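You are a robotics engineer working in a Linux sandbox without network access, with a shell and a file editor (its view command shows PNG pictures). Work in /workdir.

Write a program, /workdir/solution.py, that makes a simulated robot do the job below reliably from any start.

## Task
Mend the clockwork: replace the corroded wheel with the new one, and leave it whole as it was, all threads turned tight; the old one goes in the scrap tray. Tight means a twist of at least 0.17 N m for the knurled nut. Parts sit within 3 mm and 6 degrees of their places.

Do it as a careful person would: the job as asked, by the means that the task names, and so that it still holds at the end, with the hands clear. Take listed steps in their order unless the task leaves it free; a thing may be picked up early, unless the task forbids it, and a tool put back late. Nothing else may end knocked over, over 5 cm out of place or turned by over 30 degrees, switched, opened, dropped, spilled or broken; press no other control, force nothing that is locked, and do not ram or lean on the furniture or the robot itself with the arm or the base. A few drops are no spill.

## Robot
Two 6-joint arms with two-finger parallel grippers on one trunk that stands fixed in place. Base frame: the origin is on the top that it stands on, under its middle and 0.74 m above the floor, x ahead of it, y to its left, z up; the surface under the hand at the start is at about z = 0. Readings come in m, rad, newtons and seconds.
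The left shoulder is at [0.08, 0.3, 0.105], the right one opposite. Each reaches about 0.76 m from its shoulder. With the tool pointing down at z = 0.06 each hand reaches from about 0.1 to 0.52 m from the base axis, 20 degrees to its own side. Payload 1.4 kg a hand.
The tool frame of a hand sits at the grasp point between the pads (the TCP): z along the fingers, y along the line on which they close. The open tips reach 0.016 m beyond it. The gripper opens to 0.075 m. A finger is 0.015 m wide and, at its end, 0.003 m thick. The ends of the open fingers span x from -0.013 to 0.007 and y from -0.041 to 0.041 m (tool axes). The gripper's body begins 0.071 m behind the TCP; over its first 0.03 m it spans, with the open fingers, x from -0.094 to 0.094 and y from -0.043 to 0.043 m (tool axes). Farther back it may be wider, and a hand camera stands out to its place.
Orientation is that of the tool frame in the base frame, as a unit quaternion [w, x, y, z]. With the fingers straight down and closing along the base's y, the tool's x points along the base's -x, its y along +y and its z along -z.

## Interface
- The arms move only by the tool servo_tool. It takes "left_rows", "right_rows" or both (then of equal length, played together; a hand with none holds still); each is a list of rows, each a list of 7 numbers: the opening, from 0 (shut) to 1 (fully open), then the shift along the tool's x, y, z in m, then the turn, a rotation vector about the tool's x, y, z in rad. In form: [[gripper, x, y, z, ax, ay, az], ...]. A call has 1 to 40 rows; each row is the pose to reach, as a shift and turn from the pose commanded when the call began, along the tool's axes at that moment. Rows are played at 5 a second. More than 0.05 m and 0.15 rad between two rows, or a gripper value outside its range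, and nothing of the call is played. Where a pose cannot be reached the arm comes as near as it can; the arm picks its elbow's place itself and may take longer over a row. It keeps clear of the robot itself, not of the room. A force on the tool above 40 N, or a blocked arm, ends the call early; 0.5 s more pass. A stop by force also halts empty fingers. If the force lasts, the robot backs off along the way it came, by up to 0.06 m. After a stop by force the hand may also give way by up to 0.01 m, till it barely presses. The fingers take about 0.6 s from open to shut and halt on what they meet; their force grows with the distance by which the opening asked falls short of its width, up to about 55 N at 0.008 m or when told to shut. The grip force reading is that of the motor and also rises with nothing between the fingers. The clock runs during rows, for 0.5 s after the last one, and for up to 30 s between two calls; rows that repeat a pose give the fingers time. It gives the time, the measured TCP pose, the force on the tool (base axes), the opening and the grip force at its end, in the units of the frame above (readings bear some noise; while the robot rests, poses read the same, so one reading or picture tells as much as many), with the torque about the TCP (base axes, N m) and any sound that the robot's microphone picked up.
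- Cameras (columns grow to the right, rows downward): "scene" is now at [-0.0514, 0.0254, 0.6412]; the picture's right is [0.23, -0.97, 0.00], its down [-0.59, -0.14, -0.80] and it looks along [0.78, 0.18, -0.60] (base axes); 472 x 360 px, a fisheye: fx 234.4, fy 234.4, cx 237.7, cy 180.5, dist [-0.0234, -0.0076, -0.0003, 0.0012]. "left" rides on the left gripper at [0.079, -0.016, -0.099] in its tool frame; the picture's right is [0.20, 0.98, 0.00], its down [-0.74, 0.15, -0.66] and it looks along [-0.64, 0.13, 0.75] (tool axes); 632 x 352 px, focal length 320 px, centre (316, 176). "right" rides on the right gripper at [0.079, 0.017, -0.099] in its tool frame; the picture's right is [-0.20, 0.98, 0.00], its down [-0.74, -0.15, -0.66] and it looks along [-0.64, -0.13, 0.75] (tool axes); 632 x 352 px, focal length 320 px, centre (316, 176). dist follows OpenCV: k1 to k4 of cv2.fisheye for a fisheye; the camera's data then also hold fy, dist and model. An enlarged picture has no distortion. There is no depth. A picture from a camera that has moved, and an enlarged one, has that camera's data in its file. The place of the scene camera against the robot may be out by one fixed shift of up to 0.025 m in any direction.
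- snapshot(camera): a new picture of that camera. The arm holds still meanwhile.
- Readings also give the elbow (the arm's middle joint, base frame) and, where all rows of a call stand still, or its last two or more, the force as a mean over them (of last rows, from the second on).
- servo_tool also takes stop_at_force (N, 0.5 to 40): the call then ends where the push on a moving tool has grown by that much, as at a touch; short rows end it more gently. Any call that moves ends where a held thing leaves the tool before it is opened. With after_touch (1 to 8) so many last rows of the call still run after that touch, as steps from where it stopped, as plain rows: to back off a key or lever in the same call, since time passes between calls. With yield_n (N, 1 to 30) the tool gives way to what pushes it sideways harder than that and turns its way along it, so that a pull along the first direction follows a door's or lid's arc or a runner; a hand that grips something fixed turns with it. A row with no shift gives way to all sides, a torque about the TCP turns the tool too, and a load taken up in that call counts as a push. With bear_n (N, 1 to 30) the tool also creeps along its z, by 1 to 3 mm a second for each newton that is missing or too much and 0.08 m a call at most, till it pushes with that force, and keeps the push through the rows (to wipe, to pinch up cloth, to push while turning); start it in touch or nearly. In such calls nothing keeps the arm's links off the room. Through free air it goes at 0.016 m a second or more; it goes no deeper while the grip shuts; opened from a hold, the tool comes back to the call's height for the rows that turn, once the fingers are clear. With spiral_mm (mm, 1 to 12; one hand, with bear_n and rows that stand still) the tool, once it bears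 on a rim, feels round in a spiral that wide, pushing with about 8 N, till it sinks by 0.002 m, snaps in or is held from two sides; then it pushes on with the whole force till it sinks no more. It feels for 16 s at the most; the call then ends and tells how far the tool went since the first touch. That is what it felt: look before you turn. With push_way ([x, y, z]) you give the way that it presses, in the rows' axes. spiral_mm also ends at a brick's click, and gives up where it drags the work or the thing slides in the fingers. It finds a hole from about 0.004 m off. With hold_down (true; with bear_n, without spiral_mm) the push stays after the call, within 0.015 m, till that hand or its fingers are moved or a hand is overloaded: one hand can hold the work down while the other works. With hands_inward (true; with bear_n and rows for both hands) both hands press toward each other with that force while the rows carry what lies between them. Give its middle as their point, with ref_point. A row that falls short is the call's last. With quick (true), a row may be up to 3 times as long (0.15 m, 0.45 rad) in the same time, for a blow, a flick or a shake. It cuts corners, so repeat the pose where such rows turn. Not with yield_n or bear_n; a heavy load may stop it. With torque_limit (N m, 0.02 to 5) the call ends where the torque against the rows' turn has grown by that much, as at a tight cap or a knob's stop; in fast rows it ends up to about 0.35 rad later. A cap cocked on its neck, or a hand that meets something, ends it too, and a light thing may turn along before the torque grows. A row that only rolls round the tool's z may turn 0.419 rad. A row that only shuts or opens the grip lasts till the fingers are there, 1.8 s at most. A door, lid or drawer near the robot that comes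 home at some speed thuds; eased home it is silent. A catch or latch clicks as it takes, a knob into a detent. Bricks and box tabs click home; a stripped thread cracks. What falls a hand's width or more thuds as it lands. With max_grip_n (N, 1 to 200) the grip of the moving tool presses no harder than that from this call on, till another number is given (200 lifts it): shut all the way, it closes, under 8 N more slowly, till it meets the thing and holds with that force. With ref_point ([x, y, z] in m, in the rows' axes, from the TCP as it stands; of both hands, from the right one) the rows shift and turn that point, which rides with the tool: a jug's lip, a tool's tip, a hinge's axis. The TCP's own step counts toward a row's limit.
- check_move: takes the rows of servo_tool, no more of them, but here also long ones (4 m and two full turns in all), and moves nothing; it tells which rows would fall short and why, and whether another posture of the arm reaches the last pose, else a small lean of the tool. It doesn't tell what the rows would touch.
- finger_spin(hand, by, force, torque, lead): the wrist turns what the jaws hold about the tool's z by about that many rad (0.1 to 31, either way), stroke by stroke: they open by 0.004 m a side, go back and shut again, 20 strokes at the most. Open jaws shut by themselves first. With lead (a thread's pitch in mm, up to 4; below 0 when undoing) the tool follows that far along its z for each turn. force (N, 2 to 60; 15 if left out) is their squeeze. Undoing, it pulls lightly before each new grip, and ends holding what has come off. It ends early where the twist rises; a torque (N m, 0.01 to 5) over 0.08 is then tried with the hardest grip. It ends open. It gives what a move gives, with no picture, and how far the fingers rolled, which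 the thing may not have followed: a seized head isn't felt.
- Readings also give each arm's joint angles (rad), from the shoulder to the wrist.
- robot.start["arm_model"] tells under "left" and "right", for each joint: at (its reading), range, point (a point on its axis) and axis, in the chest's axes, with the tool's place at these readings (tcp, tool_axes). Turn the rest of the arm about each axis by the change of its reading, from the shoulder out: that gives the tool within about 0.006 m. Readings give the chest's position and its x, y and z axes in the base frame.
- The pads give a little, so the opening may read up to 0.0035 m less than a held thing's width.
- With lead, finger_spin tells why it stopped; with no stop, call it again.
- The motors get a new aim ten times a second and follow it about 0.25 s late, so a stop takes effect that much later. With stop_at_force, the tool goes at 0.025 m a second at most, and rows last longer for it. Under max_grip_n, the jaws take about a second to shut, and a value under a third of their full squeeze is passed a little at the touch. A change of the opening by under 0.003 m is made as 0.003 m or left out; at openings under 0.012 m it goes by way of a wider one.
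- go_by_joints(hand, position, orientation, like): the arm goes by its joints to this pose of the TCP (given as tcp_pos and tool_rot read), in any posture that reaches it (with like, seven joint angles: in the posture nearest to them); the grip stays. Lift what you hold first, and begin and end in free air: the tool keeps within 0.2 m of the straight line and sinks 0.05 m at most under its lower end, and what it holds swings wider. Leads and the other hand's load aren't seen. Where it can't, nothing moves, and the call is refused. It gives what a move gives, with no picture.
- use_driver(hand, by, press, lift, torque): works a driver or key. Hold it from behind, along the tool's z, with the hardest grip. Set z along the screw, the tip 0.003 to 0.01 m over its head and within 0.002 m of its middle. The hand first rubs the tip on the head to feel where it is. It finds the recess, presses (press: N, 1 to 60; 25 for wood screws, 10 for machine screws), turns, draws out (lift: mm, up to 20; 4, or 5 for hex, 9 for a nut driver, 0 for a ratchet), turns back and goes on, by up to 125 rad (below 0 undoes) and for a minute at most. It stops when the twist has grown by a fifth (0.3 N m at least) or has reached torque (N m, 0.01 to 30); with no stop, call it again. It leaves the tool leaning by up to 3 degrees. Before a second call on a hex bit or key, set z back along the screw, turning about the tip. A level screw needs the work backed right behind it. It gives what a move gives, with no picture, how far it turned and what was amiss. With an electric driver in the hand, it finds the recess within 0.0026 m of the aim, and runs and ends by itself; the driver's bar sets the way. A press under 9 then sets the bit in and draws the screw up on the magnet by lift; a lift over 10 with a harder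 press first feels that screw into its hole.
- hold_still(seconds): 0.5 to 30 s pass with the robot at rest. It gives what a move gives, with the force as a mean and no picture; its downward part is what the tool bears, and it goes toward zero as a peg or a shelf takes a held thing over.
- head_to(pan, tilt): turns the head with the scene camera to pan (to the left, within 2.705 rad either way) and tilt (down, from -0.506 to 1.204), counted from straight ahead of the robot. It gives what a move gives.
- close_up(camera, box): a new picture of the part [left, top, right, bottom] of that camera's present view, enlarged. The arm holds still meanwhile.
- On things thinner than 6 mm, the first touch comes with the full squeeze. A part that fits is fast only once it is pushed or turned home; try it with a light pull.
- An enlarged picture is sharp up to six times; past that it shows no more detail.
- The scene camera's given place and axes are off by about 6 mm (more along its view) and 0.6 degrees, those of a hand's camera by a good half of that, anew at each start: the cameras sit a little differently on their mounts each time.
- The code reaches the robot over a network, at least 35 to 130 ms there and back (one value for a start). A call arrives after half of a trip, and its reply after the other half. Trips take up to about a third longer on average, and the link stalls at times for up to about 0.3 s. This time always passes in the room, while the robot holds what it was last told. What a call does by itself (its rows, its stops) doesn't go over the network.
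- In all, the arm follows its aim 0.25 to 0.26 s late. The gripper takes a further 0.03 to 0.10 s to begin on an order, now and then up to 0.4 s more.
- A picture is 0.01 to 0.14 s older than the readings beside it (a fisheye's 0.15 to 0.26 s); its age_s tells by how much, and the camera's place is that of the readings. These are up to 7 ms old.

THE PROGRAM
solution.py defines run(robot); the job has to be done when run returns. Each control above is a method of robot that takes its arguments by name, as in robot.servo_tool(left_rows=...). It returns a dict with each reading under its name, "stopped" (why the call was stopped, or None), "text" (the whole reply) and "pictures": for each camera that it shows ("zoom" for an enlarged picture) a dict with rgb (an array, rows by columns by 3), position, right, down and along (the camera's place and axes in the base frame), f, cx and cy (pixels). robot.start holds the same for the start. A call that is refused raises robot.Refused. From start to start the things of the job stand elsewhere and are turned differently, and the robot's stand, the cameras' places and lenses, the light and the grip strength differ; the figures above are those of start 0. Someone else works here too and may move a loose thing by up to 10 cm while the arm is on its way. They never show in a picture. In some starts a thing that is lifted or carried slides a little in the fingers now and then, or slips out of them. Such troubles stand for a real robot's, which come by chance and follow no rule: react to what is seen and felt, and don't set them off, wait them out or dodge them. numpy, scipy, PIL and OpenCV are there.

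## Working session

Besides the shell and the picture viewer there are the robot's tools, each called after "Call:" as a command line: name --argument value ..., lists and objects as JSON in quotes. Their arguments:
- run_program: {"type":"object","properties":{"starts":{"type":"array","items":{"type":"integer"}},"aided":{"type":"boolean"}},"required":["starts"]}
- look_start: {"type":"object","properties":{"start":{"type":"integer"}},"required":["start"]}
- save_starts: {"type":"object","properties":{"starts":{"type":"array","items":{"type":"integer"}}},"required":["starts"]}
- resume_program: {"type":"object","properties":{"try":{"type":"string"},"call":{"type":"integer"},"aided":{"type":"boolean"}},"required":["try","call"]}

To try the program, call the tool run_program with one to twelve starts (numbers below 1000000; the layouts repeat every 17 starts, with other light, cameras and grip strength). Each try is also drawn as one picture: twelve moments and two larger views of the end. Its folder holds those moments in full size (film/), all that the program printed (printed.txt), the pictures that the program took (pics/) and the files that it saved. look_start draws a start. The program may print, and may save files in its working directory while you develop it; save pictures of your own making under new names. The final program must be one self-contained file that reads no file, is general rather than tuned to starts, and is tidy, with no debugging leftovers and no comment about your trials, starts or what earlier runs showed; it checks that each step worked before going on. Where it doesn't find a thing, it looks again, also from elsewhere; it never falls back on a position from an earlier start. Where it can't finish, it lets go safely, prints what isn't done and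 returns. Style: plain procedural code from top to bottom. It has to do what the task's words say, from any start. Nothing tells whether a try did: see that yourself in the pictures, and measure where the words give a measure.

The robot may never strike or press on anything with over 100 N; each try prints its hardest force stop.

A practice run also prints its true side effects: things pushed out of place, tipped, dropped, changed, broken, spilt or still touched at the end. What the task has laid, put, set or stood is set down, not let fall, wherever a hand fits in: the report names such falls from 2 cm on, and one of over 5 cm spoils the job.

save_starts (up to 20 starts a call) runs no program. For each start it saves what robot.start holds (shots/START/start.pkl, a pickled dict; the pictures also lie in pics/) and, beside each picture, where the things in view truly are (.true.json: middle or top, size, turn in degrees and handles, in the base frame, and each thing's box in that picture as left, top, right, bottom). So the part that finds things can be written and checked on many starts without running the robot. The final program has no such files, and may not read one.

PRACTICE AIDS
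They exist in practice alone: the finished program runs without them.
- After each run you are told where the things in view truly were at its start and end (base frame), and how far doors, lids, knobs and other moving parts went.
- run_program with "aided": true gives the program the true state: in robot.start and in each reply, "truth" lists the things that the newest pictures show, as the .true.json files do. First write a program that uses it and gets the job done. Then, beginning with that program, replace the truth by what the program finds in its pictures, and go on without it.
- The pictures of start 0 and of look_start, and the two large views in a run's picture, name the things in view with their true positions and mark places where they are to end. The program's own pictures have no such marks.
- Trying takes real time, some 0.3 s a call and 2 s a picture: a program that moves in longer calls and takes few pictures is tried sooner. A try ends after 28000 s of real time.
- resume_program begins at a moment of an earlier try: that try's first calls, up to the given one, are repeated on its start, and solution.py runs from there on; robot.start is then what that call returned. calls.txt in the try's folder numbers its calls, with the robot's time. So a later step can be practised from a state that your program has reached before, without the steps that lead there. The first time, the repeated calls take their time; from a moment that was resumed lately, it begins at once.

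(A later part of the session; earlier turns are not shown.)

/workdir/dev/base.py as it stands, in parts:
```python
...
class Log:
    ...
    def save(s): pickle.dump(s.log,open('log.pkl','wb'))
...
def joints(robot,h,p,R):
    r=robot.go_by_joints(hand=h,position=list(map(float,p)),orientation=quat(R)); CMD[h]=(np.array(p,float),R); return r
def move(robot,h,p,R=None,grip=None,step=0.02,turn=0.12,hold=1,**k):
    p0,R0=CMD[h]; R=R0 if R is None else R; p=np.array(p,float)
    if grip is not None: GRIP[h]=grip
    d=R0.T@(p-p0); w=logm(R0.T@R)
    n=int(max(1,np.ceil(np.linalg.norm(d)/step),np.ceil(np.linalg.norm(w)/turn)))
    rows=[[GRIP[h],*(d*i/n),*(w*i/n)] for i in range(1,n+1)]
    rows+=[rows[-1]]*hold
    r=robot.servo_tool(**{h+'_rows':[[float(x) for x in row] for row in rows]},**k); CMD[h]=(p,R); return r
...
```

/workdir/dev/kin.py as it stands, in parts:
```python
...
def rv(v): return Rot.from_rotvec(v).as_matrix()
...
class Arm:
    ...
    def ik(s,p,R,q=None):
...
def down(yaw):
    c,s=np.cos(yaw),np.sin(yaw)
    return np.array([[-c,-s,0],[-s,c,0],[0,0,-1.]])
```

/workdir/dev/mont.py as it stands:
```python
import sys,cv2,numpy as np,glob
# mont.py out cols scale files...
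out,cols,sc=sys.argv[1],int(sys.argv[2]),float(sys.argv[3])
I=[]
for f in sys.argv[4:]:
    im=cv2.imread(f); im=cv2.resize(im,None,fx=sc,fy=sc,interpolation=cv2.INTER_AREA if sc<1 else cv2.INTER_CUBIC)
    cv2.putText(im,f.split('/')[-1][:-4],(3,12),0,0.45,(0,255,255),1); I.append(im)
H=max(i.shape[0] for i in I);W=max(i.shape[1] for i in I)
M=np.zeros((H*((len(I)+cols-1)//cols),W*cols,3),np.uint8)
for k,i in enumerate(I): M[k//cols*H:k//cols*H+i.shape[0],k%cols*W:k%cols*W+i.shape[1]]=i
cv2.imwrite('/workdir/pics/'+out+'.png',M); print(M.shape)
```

View /workdir/pics/a.png

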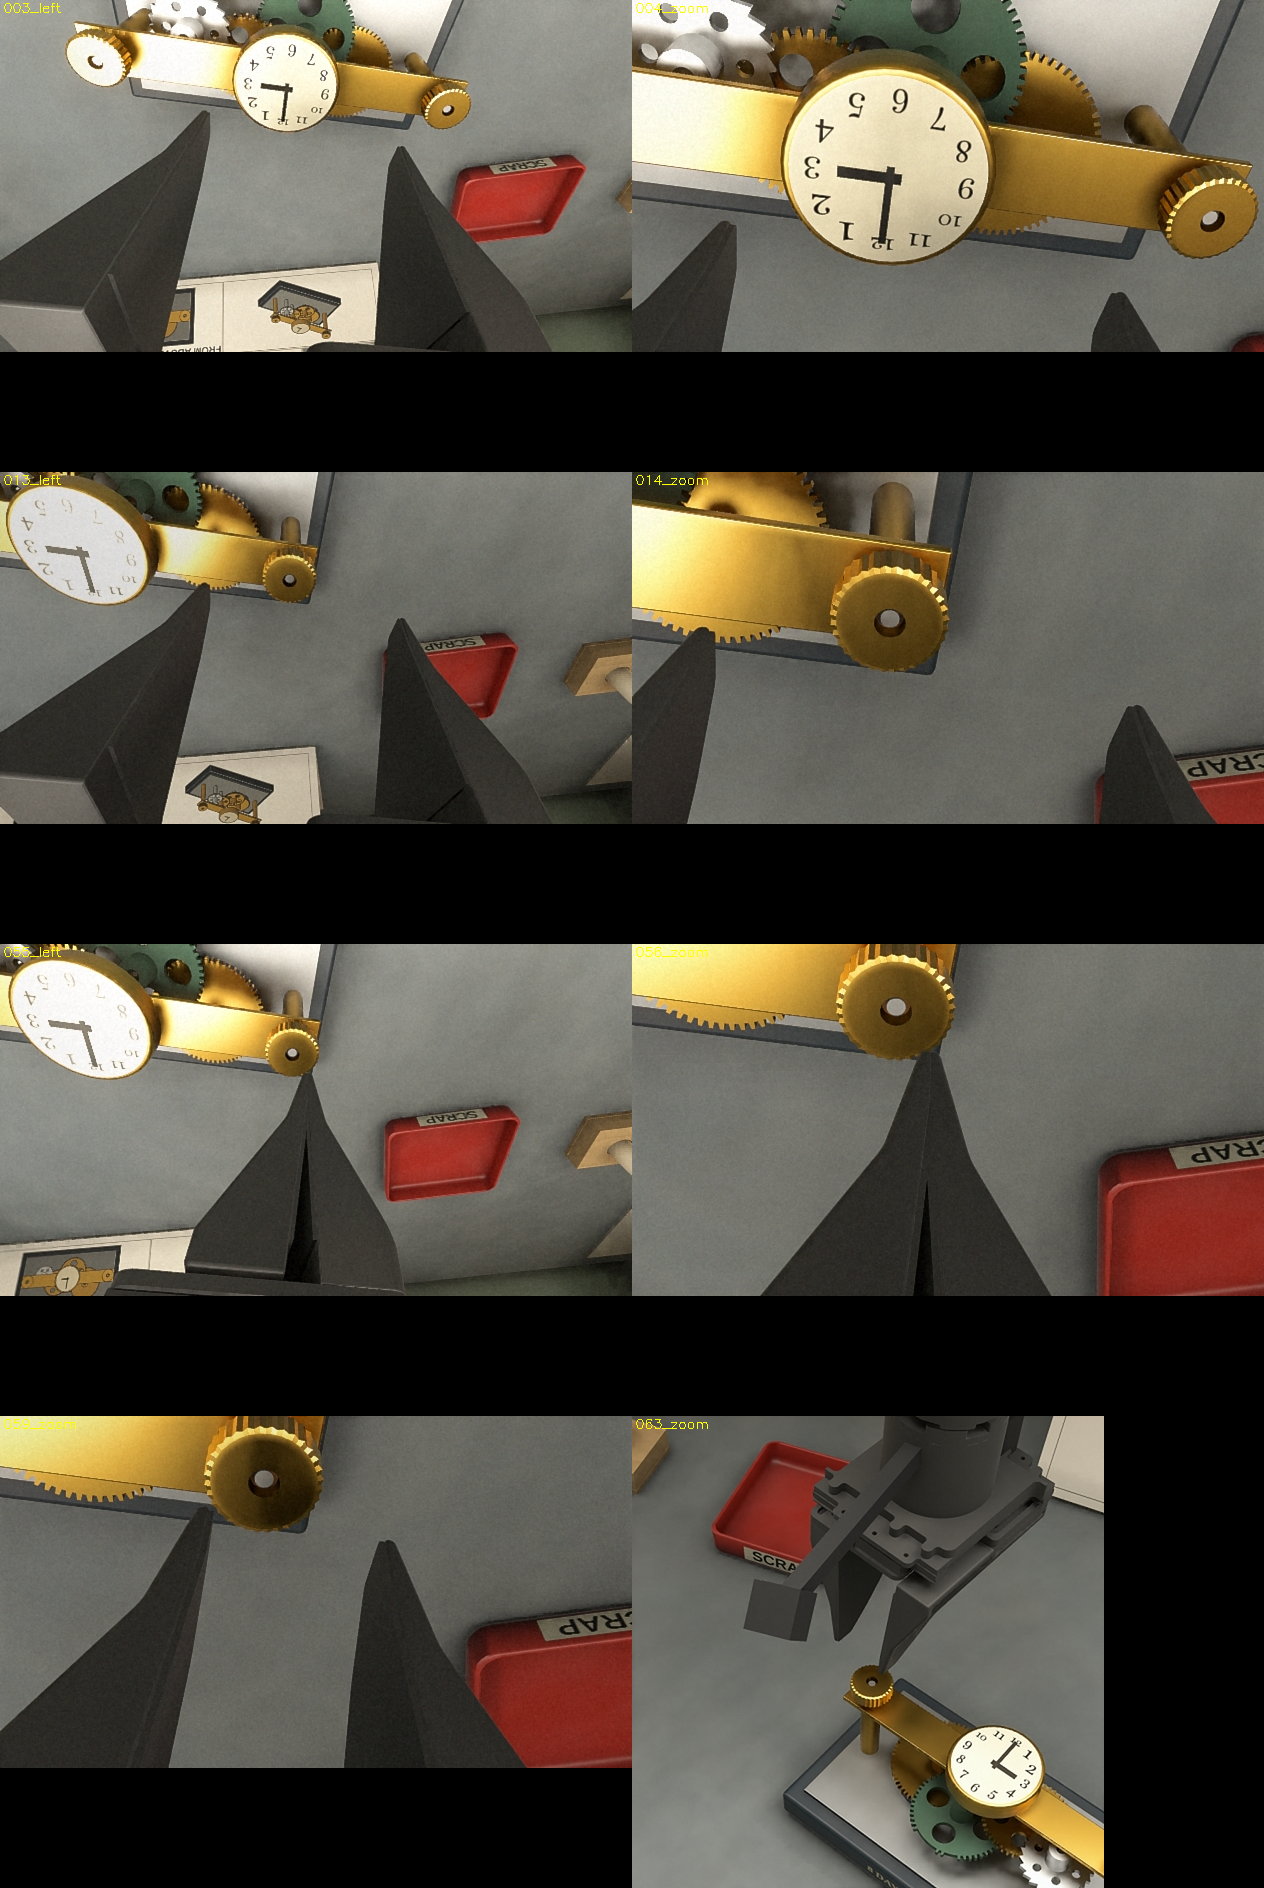

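```bash
cd /workdir/dev; python3 -c "
import pickle
L=pickle.load(open('../runs/004_start7/log.pkl','rb'))
print([(l[1][:5],round(l[4],1)) for l in L[:16]], sum(l[4] for l in L))"
cat > e2.py <<'EOF'
def run(robot):
    robot=Log(robot)
    try: go(robot)
    finally: robot.save()
def pose(yaw,lean=0,roll=0):
    return down(np.radians(yaw))@rv([0,np.radians(-lean),0])@rv([np.radians(roll),0,0])
def go(robot):
    h='left'
    A=Arm(robot.start,h)
    r=joints(robot,h,[0.33,0.25,0.15],down(0))
    c=np.array([0.23,0.073,0])
    for (dx,dy,z,yaw,lean) in [(0,0,0.16,-18,0),(0,0,0.13,-18,0),(-0.04,0,0.135,-18,0),(-0.04,0,0.16,-18,15),(-0.04,0,0.13,-18,25),(0,0,0.14,20,0),(0,0,0.14,55,0),(0,0,0.14,20,0),(0,0,0.14,-18,0),(0,0,0.14,-60,0),(0,0,0.14,-100,0),(0,0,0.14,-140,0),(0,0,0.14,-165,0),(0,0,0.14,-100,0),(0.026,0.084,0.135,-60,0),(0.026,0.084,0.135,-18,0),(0.026,0.084,0.135,30,0),(-0.027,-0.084,0.135,-18,0),(-0.027,-0.084,0.135,-60,0),(-0.027,-0.084,0.135,-100,0)]:
        p=c+[dx,dy,z];R=pose(yaw,lean)
        q,e=A.ik(p,R)
        if e>1e-3: print('skip',yaw);continue
        r=move(robot,h,p,R,hold=2)
        robot.snapshot(camera=h)
        robot.close_up(camera=h,box=[166,0,466,167])
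    r=move(robot,h,[0.3,0.3,0.15],pose(0))
    h='right'
    A=Arm(robot.start,h)
    r=joints(robot,h,[0.3,-0.25,0.15],down(0))
    for (dx,dy,z,yaw,lean) in [(-0.027,-0.084,0.135,0,0),(-0.027,-0.084,0.135,40,0),(-0.027,-0.084,0.135,90,0),(-0.027,-0.084,0.135,140,0),(0,0,0.135,72,15),(0,0,0.135,30,15)]:
        p=c+[dx,dy,z];R=pose(yaw,lean)
        q,e=A.ik(p,R)
        if e>1e-3: print('skip',yaw);continue
        r=move(robot,h,p,R,hold=2)
        robot.snapshot(camera=h)
        robot.close_up(camera=h,box=[166,0,466,167])
    r=move(robot,h,[0.283,-0.309,0.13],pose(0))
    for yaw,z,lean in [(0,0.1,0),(0,0.07,0),(60,0.07,0),(-60,0.07,0),(0,0.07,35)]:
        r=move(robot,h,[0.283-0.001*lean,-0.309,z],pose(yaw,lean),hold=2)
        robot.snapshot(camera=h)
        robot.close_up(camera=h,box=[166,0,466,167])
EOF
python3 -c "
from kin import *
print(down(0)@rv([0,-0.3,0]))"; cat kin.py base.py e2.py > ../solution.py
```

```text
[('go_by', 0.7), ('servo', 2.2), ('snaps', 0.6), ('close', 0.6), ('close', 0.5), ('close', 0.5), ('servo', 1.6), ('servo', 1.5), ('servo', 1.2), ('servo', 1.2), ('servo', 1.1), ('snaps', 0.6), ('close', 0.5), ('servo', 1.1), ('servo', 1.2), ('servo', 1.4)] 54.07716727256775
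[[-0.95533649  0.          0.29552021]
 [ 0.          1.          0.        ]
 [-0.29552021  0.         -0.95533649]]
```

Call:
run_program --starts '[7]'

```text
start 7: the program ran to its end; ended at 87 s after 97 calls; force stops 0; side effects: none; picture: runs/005_start7/film.png
truly, at the start (base frame, m): movement stand middle [0.23, 0.073, 0.048], turned -108.0 degrees; spring barrel middle [0.253, 0.108, 0.043], turned -108.0 degrees; third wheel middle [0.229, 0.049, 0.059], turned -108.0 degrees; escape wheel middle [0.205, 0.025, 0.066], turned -108.0 degrees; new wheel middle [0.283, -0.309, 0.025], turned -169.0 degrees; dial bridge middle [0.23, 0.073, 0.09], turned -108.0 degrees; knurled nut middle [0.256, 0.157, 0.091], turned -108.0 degrees; knurled nut middle [0.203, -0.011, 0.091], turned -108.0 degrees; corroded wheel middle [0.221, 0.085, 0.052], turned -108.0 degrees; movement scrap top [0.445, 0.28, 0.004], turned -90.0 degrees; scrap tray middle [0.445, 0.28, 0.011], turned -90.0 degrees; peg board middle [0.277, -0.276, 0.012], turned -120.0 degrees; dinner candle middle [0.45, 0.45, 0.038], turned -90.0 degrees; short candle cup middle [0.34, 0.465, 0.018], turned -90.0 degrees; dinner candle middle [0.45, 0.51, 0.038], turned -90.0 degrees; lens board middle [0.35, -0.51, 0.037], turned 0.0 degrees
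truly, at the end (base frame, m): movement stand middle [0.23, 0.073, 0.048], turned -108.0 degrees; spring barrel middle [0.253, 0.108, 0.043], turned -108.0 degrees; third wheel middle [0.229, 0.049, 0.059], turned -108.0 degrees; escape wheel middle [0.205, 0.025, 0.066], turned -108.0 degrees; new wheel middle [0.283, -0.309, 0.025], turned -169.0 degrees; dial bridge middle [0.23, 0.073, 0.09], turned -108.0 degrees; knurled nut middle [0.256, 0.157, 0.091], turned -108.0 degrees; knurled nut middle [0.203, -0.011, 0.091], turned -108.0 degrees; corroded wheel middle [0.221, 0.085, 0.052], turned -108.0 degrees; movement scrap top [0.445, 0.28, 0.004], turned -90.0 degrees; peg board middle [0.277, -0.276, 0.012], turned -120.0 degrees; scrap tray middle [0.445, 0.28, 0.011], turned -90.0 degrees; eye hood middle [0.249, -0.51, 0.031], turned 0.0 degrees; short candle cup middle [0.34, 0.465, 0.018], turned -90.0 degrees; drip pan middle [0.24, 0.461, 0.005], turned -90.0 degrees; lens board middle [0.35, -0.51, 0.037], turned 0.0 degrees
```

```bash
cd /workdir; d=$(ls -d runs/* | tail -1); cat $d/printed.txt; cd $d/pics;  python3 /workdir/dev/mont.py a 4 0.6 $(ls *_left.png *_right.png | sort | tail -n +3)
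```

```text
(1688, 1516, 3)
```

View /workdir/pics/a.png

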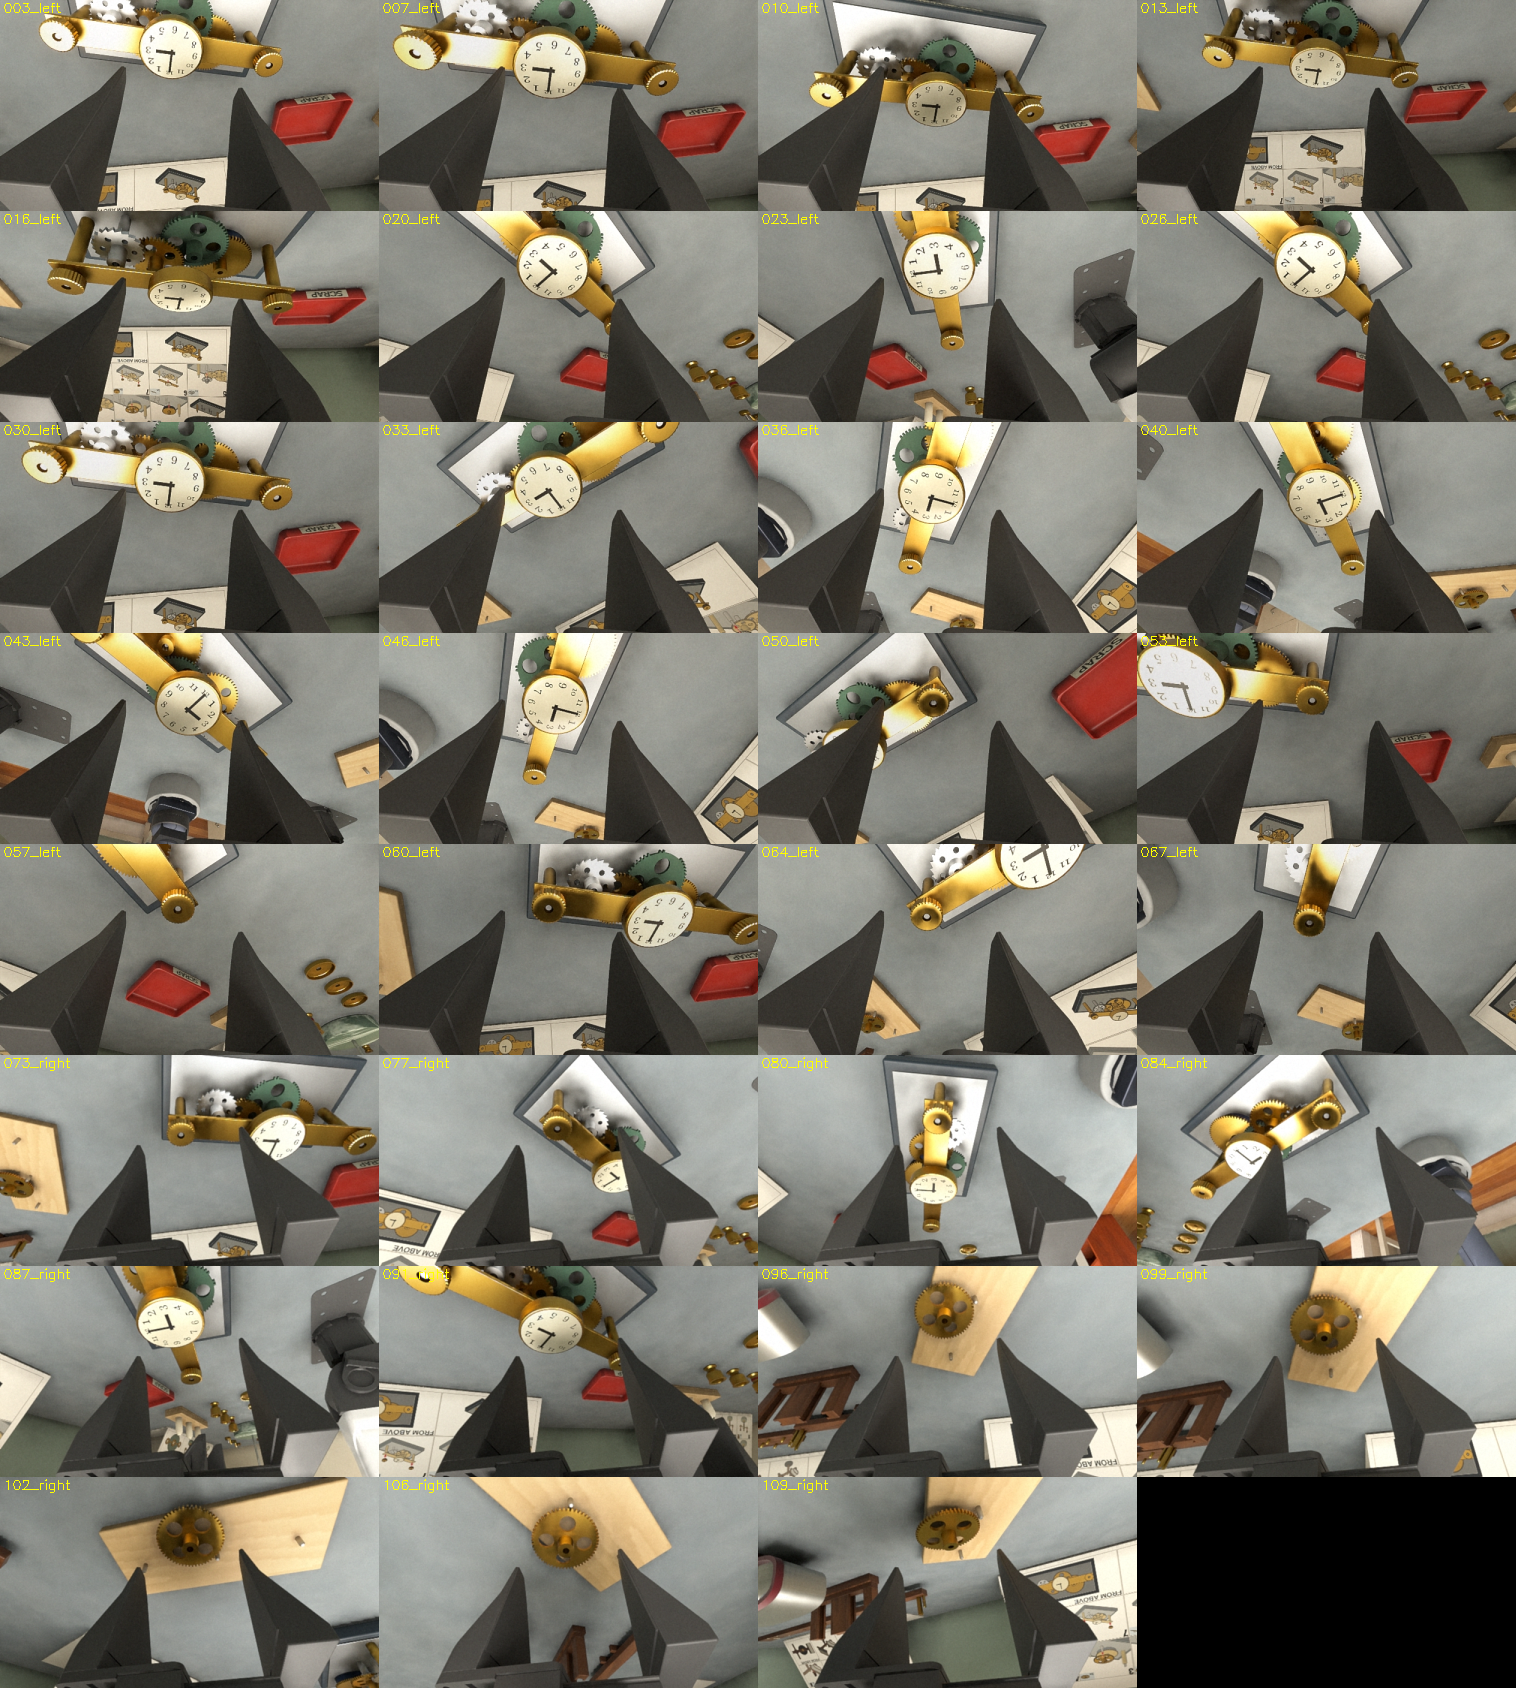

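```bash
cd /workdir/runs/005_start7/pics;  python3 /workdir/dev/mont.py a 2 1.2 011_zoom.png 017_zoom.png 081_zoom.png 100_zoom.png 110_zoom.png 061_zoom.png
```

```text
(1266, 1516, 3)
```

View /workdir/pics/a.png

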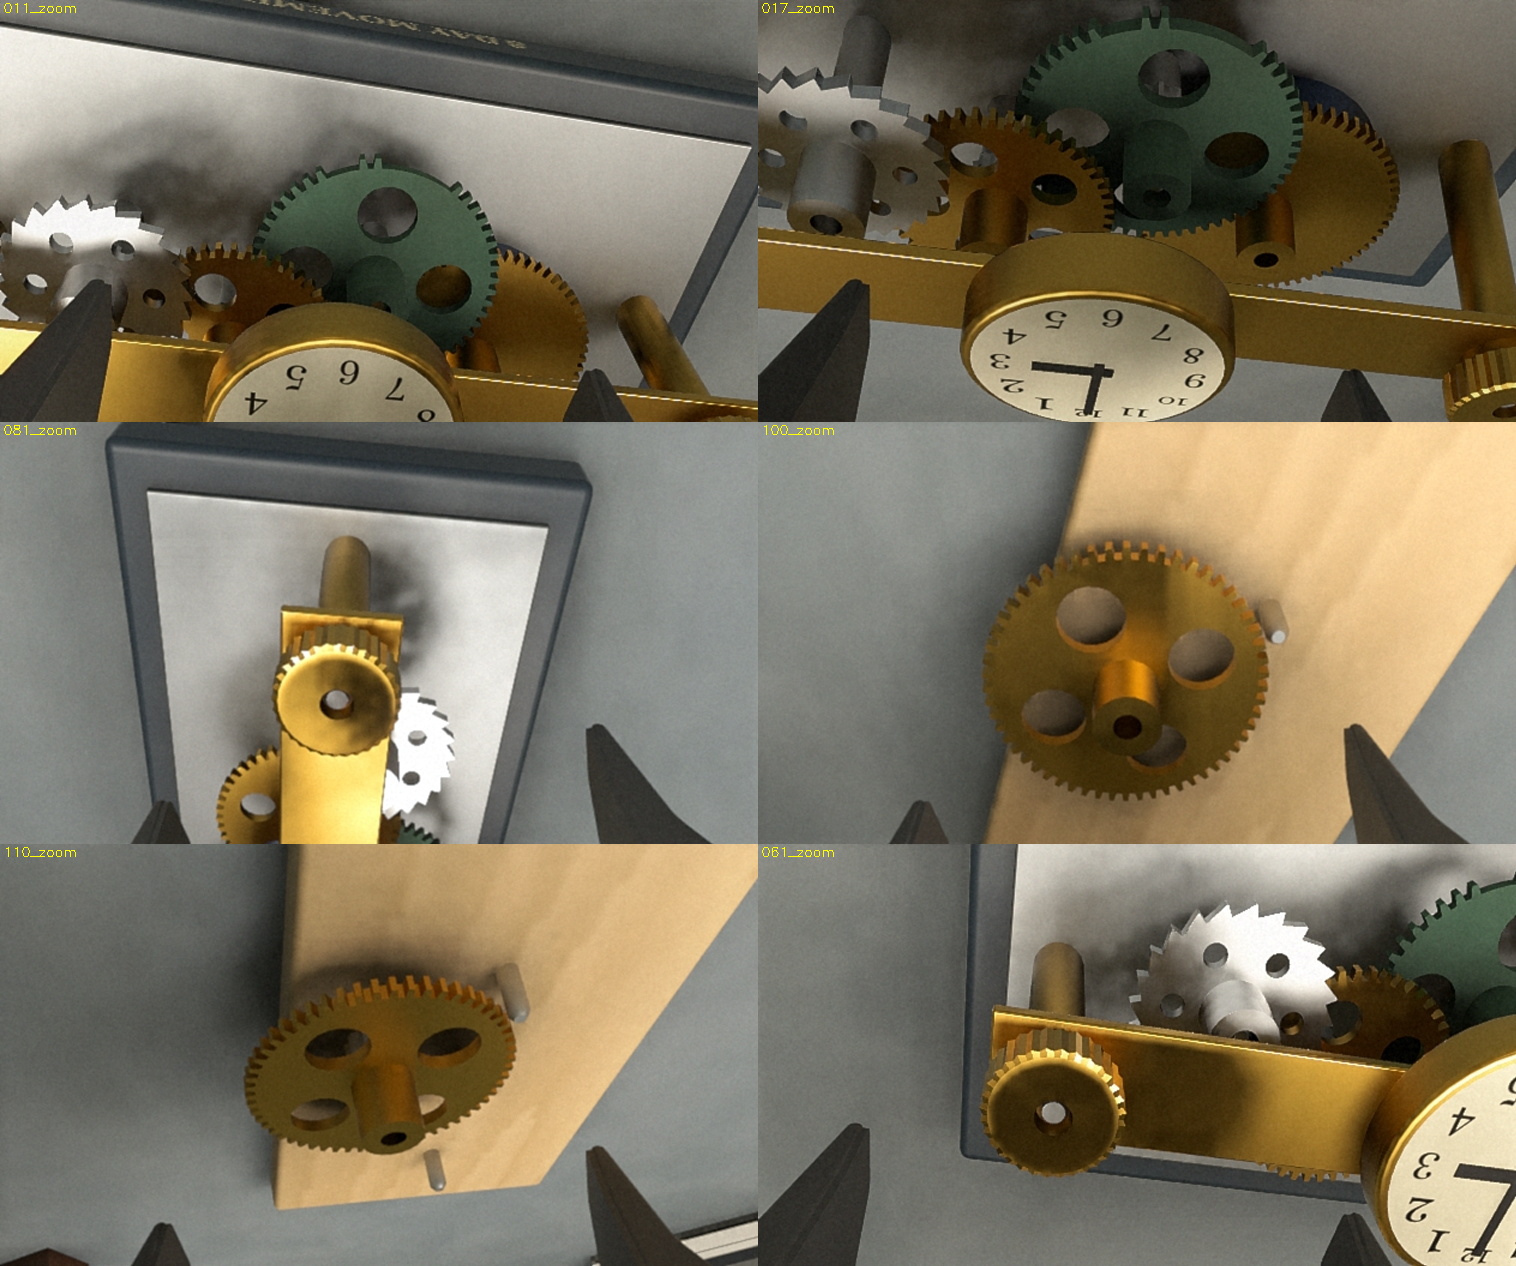

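```bash
cd /workdir/dev; cat > vis.py <<'EOF'
import numpy as np, cv2
from scipy.spatial.transform import Rotation


def frame(p=(0, 0, 0), R=None):
    T = np.eye(4)
    T[:3, 3] = p
    if R is not None:
        T[:3, :3] = R
    return T


def rot(v):
    return cv2.Rodrigues(np.asarray(v, float))[0]


def rotvec(R):
    return Rotation.from_matrix(R).as_rotvec()


def flat(x, y, z, yaw=0.0):
    return frame((x, y, z), rot((0, 0, yaw)))


def inv(T):
    return frame(-T[:3, :3].T @ T[:3, 3], T[:3, :3].T)


def apply(T, P):
    return np.asarray(P, float) @ T[:3, :3].T + T[:3, 3]


def unit(v):
    return v / np.maximum(np.linalg.norm(v, axis=-1, keepdims=True), 1e-12)


def ring(r, z, x=0.0, y=0.0, n=40):
    a = (np.arange(n) + 0.5) * 2 * np.pi / n
    c, s, o = np.cos(a), np.sin(a), np.zeros(n)
    return np.c_[x + r * c, y + r * s, o + z, -s, c, o]


def line(a, b, n):
    a, b = np.array(a, float), np.array(b, float)
    t = (np.arange(n)[:, None] + 0.5) / n
    return np.c_[a + t * (b - a), np.tile(unit(b - a), (n, 1))]


def oblong(hx, hy, z, nx, ny):
    return np.vstack([line((-hx, s * hy, z), (hx, s * hy, z), nx) for s in (-1, 1)]
                     + [line((s * hx, -hy, z), (s * hx, hy, z), ny) for s in (-1, 1)])


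def outline(shape, eye):
    """Edge points with tangents of a shape, with the flanks of its cylinders as seen from eye."""
    E = [shape["edges"]]
    for x, y, r, z0, z1, n in shape["cyls"]:
        d = eye[:2] - (x, y)
        if n:
            for s in (-1, 1):
                a = np.arctan2(d[1], d[0]) + s * np.arccos(min(1.0, r / np.hypot(*d)))
                q = (x + r * np.cos(a), y + r * np.sin(a))
                E.append(line((*q, z0), (*q, z1), n))
    return np.vstack(E)


def hidden(P, eye, shape, grow):
    """Which of the points P the solids of a shape, grown by that much, hide from eye."""
    D = eye - P
    D[np.abs(D) < 1e-9] = 1e-9
    out = np.zeros(len(P), bool)
    for x, y, r, z0, z1, _ in shape["cyls"]:
        ta, tb = (z0 - grow - P[:, 2]) / D[:, 2], (z1 + grow - P[:, 2]) / D[:, 2]
        q = P[:, :2] - (x, y)
        a, b = (D[:, :2] ** 2).sum(1), (q * D[:, :2]).sum(1)
        disc = b * b - a * ((q * q).sum(1) - (r + grow) ** 2)
        w = np.sqrt(np.maximum(disc, 0))
        lo = np.maximum(np.maximum(np.minimum(ta, tb), (-b - w) / a), 0)
        hi = np.minimum(np.minimum(np.maximum(ta, tb), (-b + w) / a), 1)
        out |= (disc > 0) & (lo < hi)
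    for hx, hy, z0, z1 in shape["boxes"]:
        ta = (np.array([-hx, -hy, z0]) - grow - P) / D
        tb = (np.array([hx, hy, z1]) + grow - P) / D
        out |= np.maximum(np.minimum(ta, tb).max(1), 0) < np.minimum(np.maximum(ta, tb).min(1), 1)
    return out


def view_of(pic):
    """A picture with its camera's pose and its colour gradients."""
    img = cv2.GaussianBlur(np.log(pic["rgb"].astype(np.float32) + 40), (0, 0), 1.0)
    gx, gy = cv2.Sobel(img, cv2.CV_32F, 1, 0) / 8, cv2.Sobel(img, cv2.CV_32F, 0, 1) / 8
    grad = np.dstack([(gx * gx).sum(2), (gx * gy).sum(2), (gy * gy).sum(2)])
    R = Rotation.from_matrix(np.array([pic["right"], pic["down"], pic["along"]]).T).as_matrix()
    return {"rgb": pic["rgb"], "grad": grad, "f": pic["f"], "c": np.array([pic["cx"], pic["cy"]]) - 0.5,
            "grain": max(np.sqrt(np.percentile(grad[..., 0] + grad[..., 2], 40)), 0.003),
            "pose": frame(pic["position"], R), "free": np.ones(img.shape[:2], np.uint8)}


def pixels(view, Q):
    return Q[..., :2] / np.maximum(Q[..., 2:], 1e-3) * view["f"] + view["c"]


def in_sight(view, E, T, blockers):
    """Mask of the edge points E (frame T in the camera) that lie in the picture and are not hidden."""
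    Q = apply(T, E[:, :3])
    u = np.round(pixels(view, Q)).astype(int)
    h, w = view["free"].shape
    ok = (Q[:, 2] > 0.02) & (u[:, 0] > 2) & (u[:, 0] < w - 3) & (u[:, 1] > 2) & (u[:, 1] < h - 3)
    ok[ok] = view["free"][u[ok, 1], u[ok, 0]] > 0
    for shape, B, grow in blockers:
        Bi = inv(B)
        ok[ok] = ~hidden(apply(Bi, Q[ok]), Bi[:3, 3], shape, grow)
    return ok


def normals(view, E, T):
    Q = apply(T, E[:, :3])
    u = pixels(view, Q)
    t = unit(pixels(view, Q + 1e-4 * E[:, 3:] @ T[:3, :3].T) - u)
    return Q, u, np.c_[-t[:, 1], t[:, 0]]


def edge_peaks(view, u, n, reach):
    """Offsets and strengths of the picture's edges along the normals n through the pixels u."""
    s = np.arange(-reach - 1, reach + 2, dtype=np.float32)
    at = (u[:, None] + s[None, :, None] * n[:, None]).astype(np.float32)
    g = cv2.remap(view["grad"], at[..., 0], at[..., 1], cv2.INTER_LINEAR)
    free = cv2.remap(view["free"], at[..., 0], at[..., 1], cv2.INTER_NEAREST)
    nx, ny = n[:, :1], n[:, 1:]
    across = np.maximum(g[..., 0] * nx * nx + 2 * g[..., 1] * nx * ny + g[..., 2] * ny * ny, 1e-12)
    aligned = np.clip((across / (g[..., 0] + g[..., 2] + 1e-12) - 0.7) / 0.2, 0, 1)
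    m = np.sqrt(across)
    a, b, c = m[:, :-2], m[:, 1:-1], m[:, 2:]
    peak = (b > a) & (b >= c) & (free[:, 1:-1] > 0)
    offset = s[1:-1] + np.clip(0.5 * (a - c) / np.minimum(a - 2 * b + c, -1e-9), -0.5, 0.5)
    q = (b / (3 * view["grain"])) ** 3
    return offset, peak * aligned[:, 1:-1] * q / (1 + q)
EOF
cat > util.py <<'EOF'
import json,cv2,numpy as np,pickle,glob
np.set_printoptions(precision=4,suppress=True,linewidth=150)
def load(f):
    d=json.load(open(f[:-4]+'.json')); d={k:(np.array(v) if isinstance(v,list) else v) for k,v in d.items()}
    d['rgb']=cv2.imread(f)[:,:,::-1].copy(); return d
def dots(im,u,col,sc=1):
    for p in u:
        if abs(p).max()<5000: cv2.circle(im,tuple(np.round(((p+0.5)*sc-0.5)*16).astype(int)),12,col,-1,cv2.LINE_AA,4)
def grid(I,cols):
    H=max(i.shape[0] for i in I);W=max(i.shape[1] for i in I)
    M=np.zeros((H*((len(I)+cols-1)//cols),W*cols,3),np.uint8)
    for k,i in enumerate(I): M[k//cols*H:k//cols*H+i.shape[0],k%cols*W:k%cols*W+i.shape[1]]=i
    return M
def save(name,im): cv2.imwrite('/workdir/pics/'+name+'.png',im[:,:,::-1])
EOF
cat > ba1.py <<'EOF'
from vis import *; from util import *
from scipy.optimize import least_squares
P0=dict(px=0.1,py=0.05,pz=0.02,pilr=0.006,barx=0.1,bary=0.012,barz=0.085,dialr=0.027,facer=0.025,facez=0.098,dialz0=0.085,nutx=0.088,bore=0.0033,nutz=0.098,studr=0.002,studz=0.096)
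def model(p):
    g=type('g',(),p)
    E=[oblong(g.px,g.py,g.pz,60,30),oblong(g.barx,g.bary,g.barz,50,8),ring(g.facer,g.facez,n=60)]
    cyls=[(0,0,g.dialr,g.dialz0+0.001,g.facez-0.002,4)]
    for s in(-1,1):
        E+=[ring(g.bore,g.nutz,s*g.nutx,n=16),ring(g.studr,g.studz,s*g.nutx,n=12)]
        cyls+=[(s*g.nutx,0,g.pilr,g.pz,0.082,16),(s*g.nutx,0,0.0125,0.085,0.0955,0)]
    for x,y,r,z in[(-0.04,0.012,0.034,0.033),(-0.009,-0.012,0.03,0.039),(0.023,0.0065,0.026,0.046),(0.0534,-0.009,0.021,0.053)]:
        cyls+=[(x,y,r,z,z+0.003,0),(x,y,0.0065,z,z+0.025,0)]
    return dict(edges=np.vstack(E),cyls=cyls,boxes=[(g.barx,g.bary,0.082,g.barz)])
def fit(view,shape,T,sigmas,prior=None):
    for sg in sigmas:
        E=outline(shape,inv(T)[:3,3]); E=E[in_sight(view,E,T,[(shape,T,-0.0003)])]
        Q,u,n=normals(view,E,T); off,st=edge_peaks(view,u,n,int(2.5*sg+2))
        c=Q.mean(0); z=Q[:,2:]
        g=view['f']/z*np.c_[n,-(n*Q[:,:2]).sum(1,keepdims=True)/z]
        Jm=np.c_[g,np.cross(Q-c,g)]; d=np.zeros(6)
        for it in range(4):
            w=st*np.exp(-0.5*((off-(Jm@d)[:,None])/sg)**2); W=w.sum(1); y=(w*off).sum(1)/(W+1e-9); W=W/(W+0.3)
            d=np.linalg.solve((Jm.T*W)@Jm/sg**2+np.diag([1/0.004**2]*3+[1/0.03**2]*3),(Jm.T*W)@y/sg**2)
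        T=frame(c+d[:3])@frame(R=rot(d[3:]))@frame(-c)@T
    return T,(st*np.exp(-0.5*((off-(Jm@d)[:,None])/1)**2)).max(1).mean()
def finger_mask(view):
    v=cv2.GaussianBlur(view['rgb'],(0,0),2).max(2)
    return view
if __name__=='__main__':
    S=flat(0.23,0.073,0,np.radians(-108))
    fs=sorted(glob.glob('../runs/005_start7/pics/0*_left.png')+glob.glob('../runs/005_start7/pics/0*_right.png'))[2:28]
    sh=model(P0); I=[]; rng=np.random.default_rng(0); out={}
    for f in fs:
        v=view_of(load(f)); T0=inv(v['pose'])@S; best=None
        for k in range(30):
            T1=T0@frame((0,0,0.1))@frame(rng.normal(0,0.004,3),rot(rng.normal(0,0.035,3)))@frame((0,0,-0.1))
            T,s=fit(v,sh,T1,[8,6,4,3,2,1.5,1])
            if best is None or s>best[1]: best=T,s
        T=best[0]; out[f]=T
        D=S@inv(T)@inv(v['pose'])
        print(f[-13:],round(best[1],2),np.degrees(rotvec(D[:3,:3])).round(1))
        im=cv2.resize(v['rgb'],None,fx=1.2,fy=1.2); E=outline(sh,inv(T)[:3,3]); E=E[in_sight(v,E,T,[(sh,T,-0.0003)])]
        dots(im,pixels(v,apply(T,E[:,:3])),(255,0,0),1.2); I.append(im[:300])
    pickle.dump(out,open('T005.pkl','wb'))
    save('a',grid([I[i] for i in (0,2,4,6,10,14,19,22)],2))
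EOF
time python3 ba1.py
```

```text
/003_left.png 0.44 [-1.4  8.4 -4.3]
/007_left.png 0.56 [ 1.5  2.6 -3.1]
/010_left.png 0.53 [ 1.6  0.4 -2.4]
/013_left.png 0.5 [ 1.3  4.5 -4.1]
/016_left.png 0.48 [ 1.9  2.6 -4.4]
/020_left.png 0.64 [ 1.7  2.2 -2.9]
/023_left.png 0.68 [ 1.2  0.9 -2.2]
/026_left.png 0.65 [ 1.7  2.1 -2.5]
/030_left.png 0.57 [ 1.5  2.4 -2.9]
/033_left.png 0.62 [ 5.4  0.5 -1.1]
/036_left.png 0.64 [ 4.9 -1.  -1.4]
/040_left.png 0.65 [ 4.  -2.6 -2. ]
/043_left.png 0.63 [ 4.1 -3.5 -2.6]
/046_left.png 0.7 [ 4.7 -1.2 -1.6]
/050_left.png 0.41 [ 3.   3.9 -1.9]
/053_left.png 0.48 [ 0.3 -3.2 -1.5]
/057_left.png 0.51 [ 4.7  7.8 -0.9]
/060_left.png 0.44 [ 1.1  3.2 -3.2]
/064_left.png 0.58 [-0.7  2.4 -3.3]
/067_left.png 0.6 [ 5.4 -1.5 -1.1]
073_right.png 0.55 [ 0.7  2.2 -1.1]
077_right.png 0.48 [ 3.5  1.  -0.8]
080_right.png 0.6 [ 3.7 -1.1 -1. ]
084_right.png 0.55 [-0.9 -1.3 -0.1]
087_right.png 0.61 [-0.4  1.1 -0.7]
091_right.png 0.51 [ 0.2  2.2 -0.6]
real	0m12.905s
user	0m12.779s
sys	0m0.236s
```

View /workdir/pics/a.png

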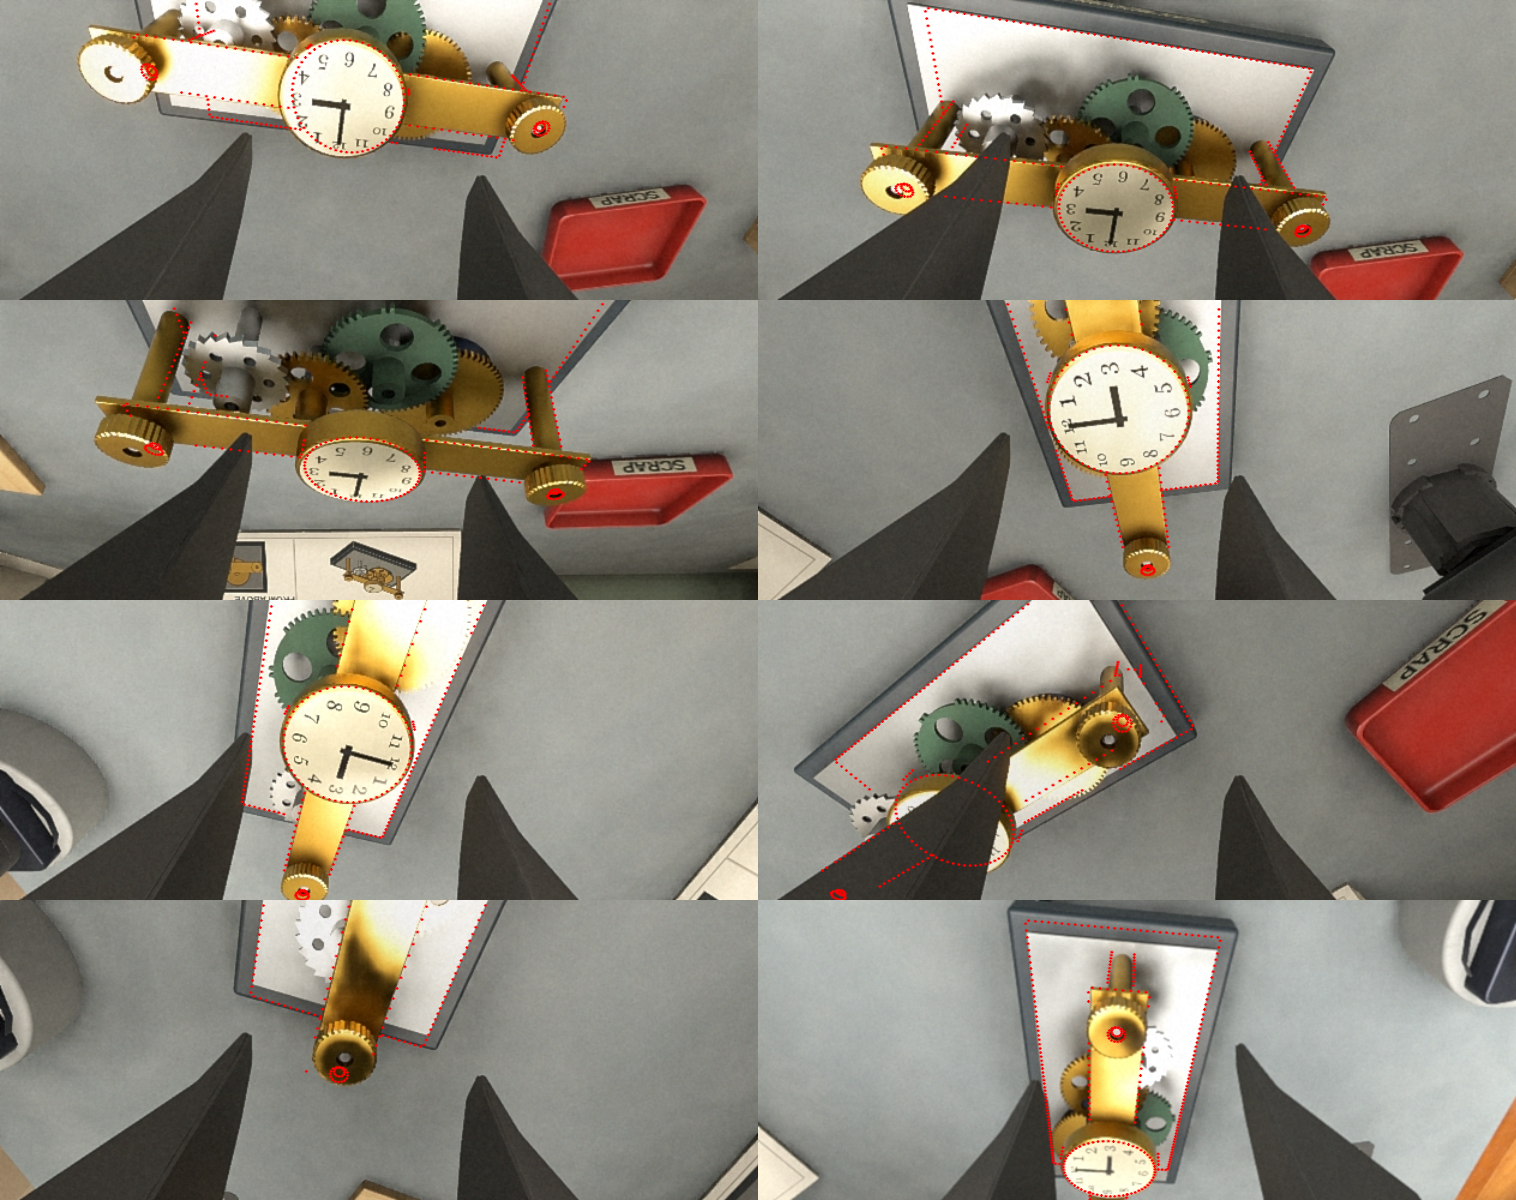

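```bash
cd /workdir/dev; cat > ba0.py <<'EOF'
from vis import *; from util import *
from scipy.optimize import least_squares
d='../runs/005_start7/pics/'
L={d+'010_left.png':(1.2,dict(ppm=(151,3),pmm=(557,69),np=(137,191),nm=(544,230),d=(360,211),bpm=(113,145),bmm=(569,192))),
d+'080_right.png':(1.2,dict(ppp=(270,32),ppm=(460,45),np=(359,135),d=(352,267),bpp=(334,91),bpm=(389,95))),
d+'003_left.png':(1.2,dict(np=(114,73),nm=(536,131),d=(344,103),ppp=(170,106),pmp=(487,145),bpm=(90,26),bmm=(562,99))),
d+'016_left.png':(1.2,dict(np=(131,151),nm=(555,195),d=(361,167),bpm=(96,98),bmm=(591,155),pmp=(516,126))),
'../runs/003_start7/pics/003_zoom.png':(1,dict(pmm=(75,245),ppm=(383,338),ppp=(425,192),nm=(106,121),np=(390,201),d=(243,158)))}
S=flat(0.23,0.073,0,np.radians(-108))
V=[(view_of(load(f)),*L[f]) for f in L]
def pt(k,p):
    s=[1 if c=='p' else -1 for c in k[1:]]
    return {'p':lambda:(s[0]*p[0],s[1]*p[1],p[2]),'b':lambda:(s[0]*p[3],s[1]*p[4],p[5]),'n':lambda:(s[0]*0.088,0,0.098),'d':lambda:(0,0,p[6])}[k[0]]()
def res(x):
    r=[]
    for i,(v,sc,l) in enumerate(V):
        dd=x[7+6*i:13+6*i]; T=inv(v['pose'])@S@frame(dd[:3],rot(dd[3:]))
        for k,u in l.items(): r+=list(pixels(v,apply(T,pt(k,x)))-np.array(u)/sc)
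    return np.array(r)
s=least_squares(res,np.r_[0.1,0.05,0.02,0.1,0.012,0.085,0.098,np.zeros(6*len(V))],loss='soft_l1')
print(s.x[:7],np.abs(s.fun).max(),s.fun.std()); print(s.x[7:].reshape(-1,6))
EOF
python3 ba0.py
```

```text
[0.1004 0.0495 0.0249 0.0997 0.0114 0.084  0.0965] 2.716709950146651 0.9712507662992607
[[ 0.02   -0.0067  0.0117  0.0115 -0.0548  0.0287]
 [ 0.005   0.0076 -0.0058 -0.0003 -0.0491  0.0262]
 [ 0.0207 -0.0031  0.0112  0.0276 -0.0537  0.0285]
 [ 0.0232 -0.012   0.0093 -0.0111 -0.0513  0.0402]
 [-0.0007  0.0075  0.0088  0.0031  0.0087  0.021 ]]
```

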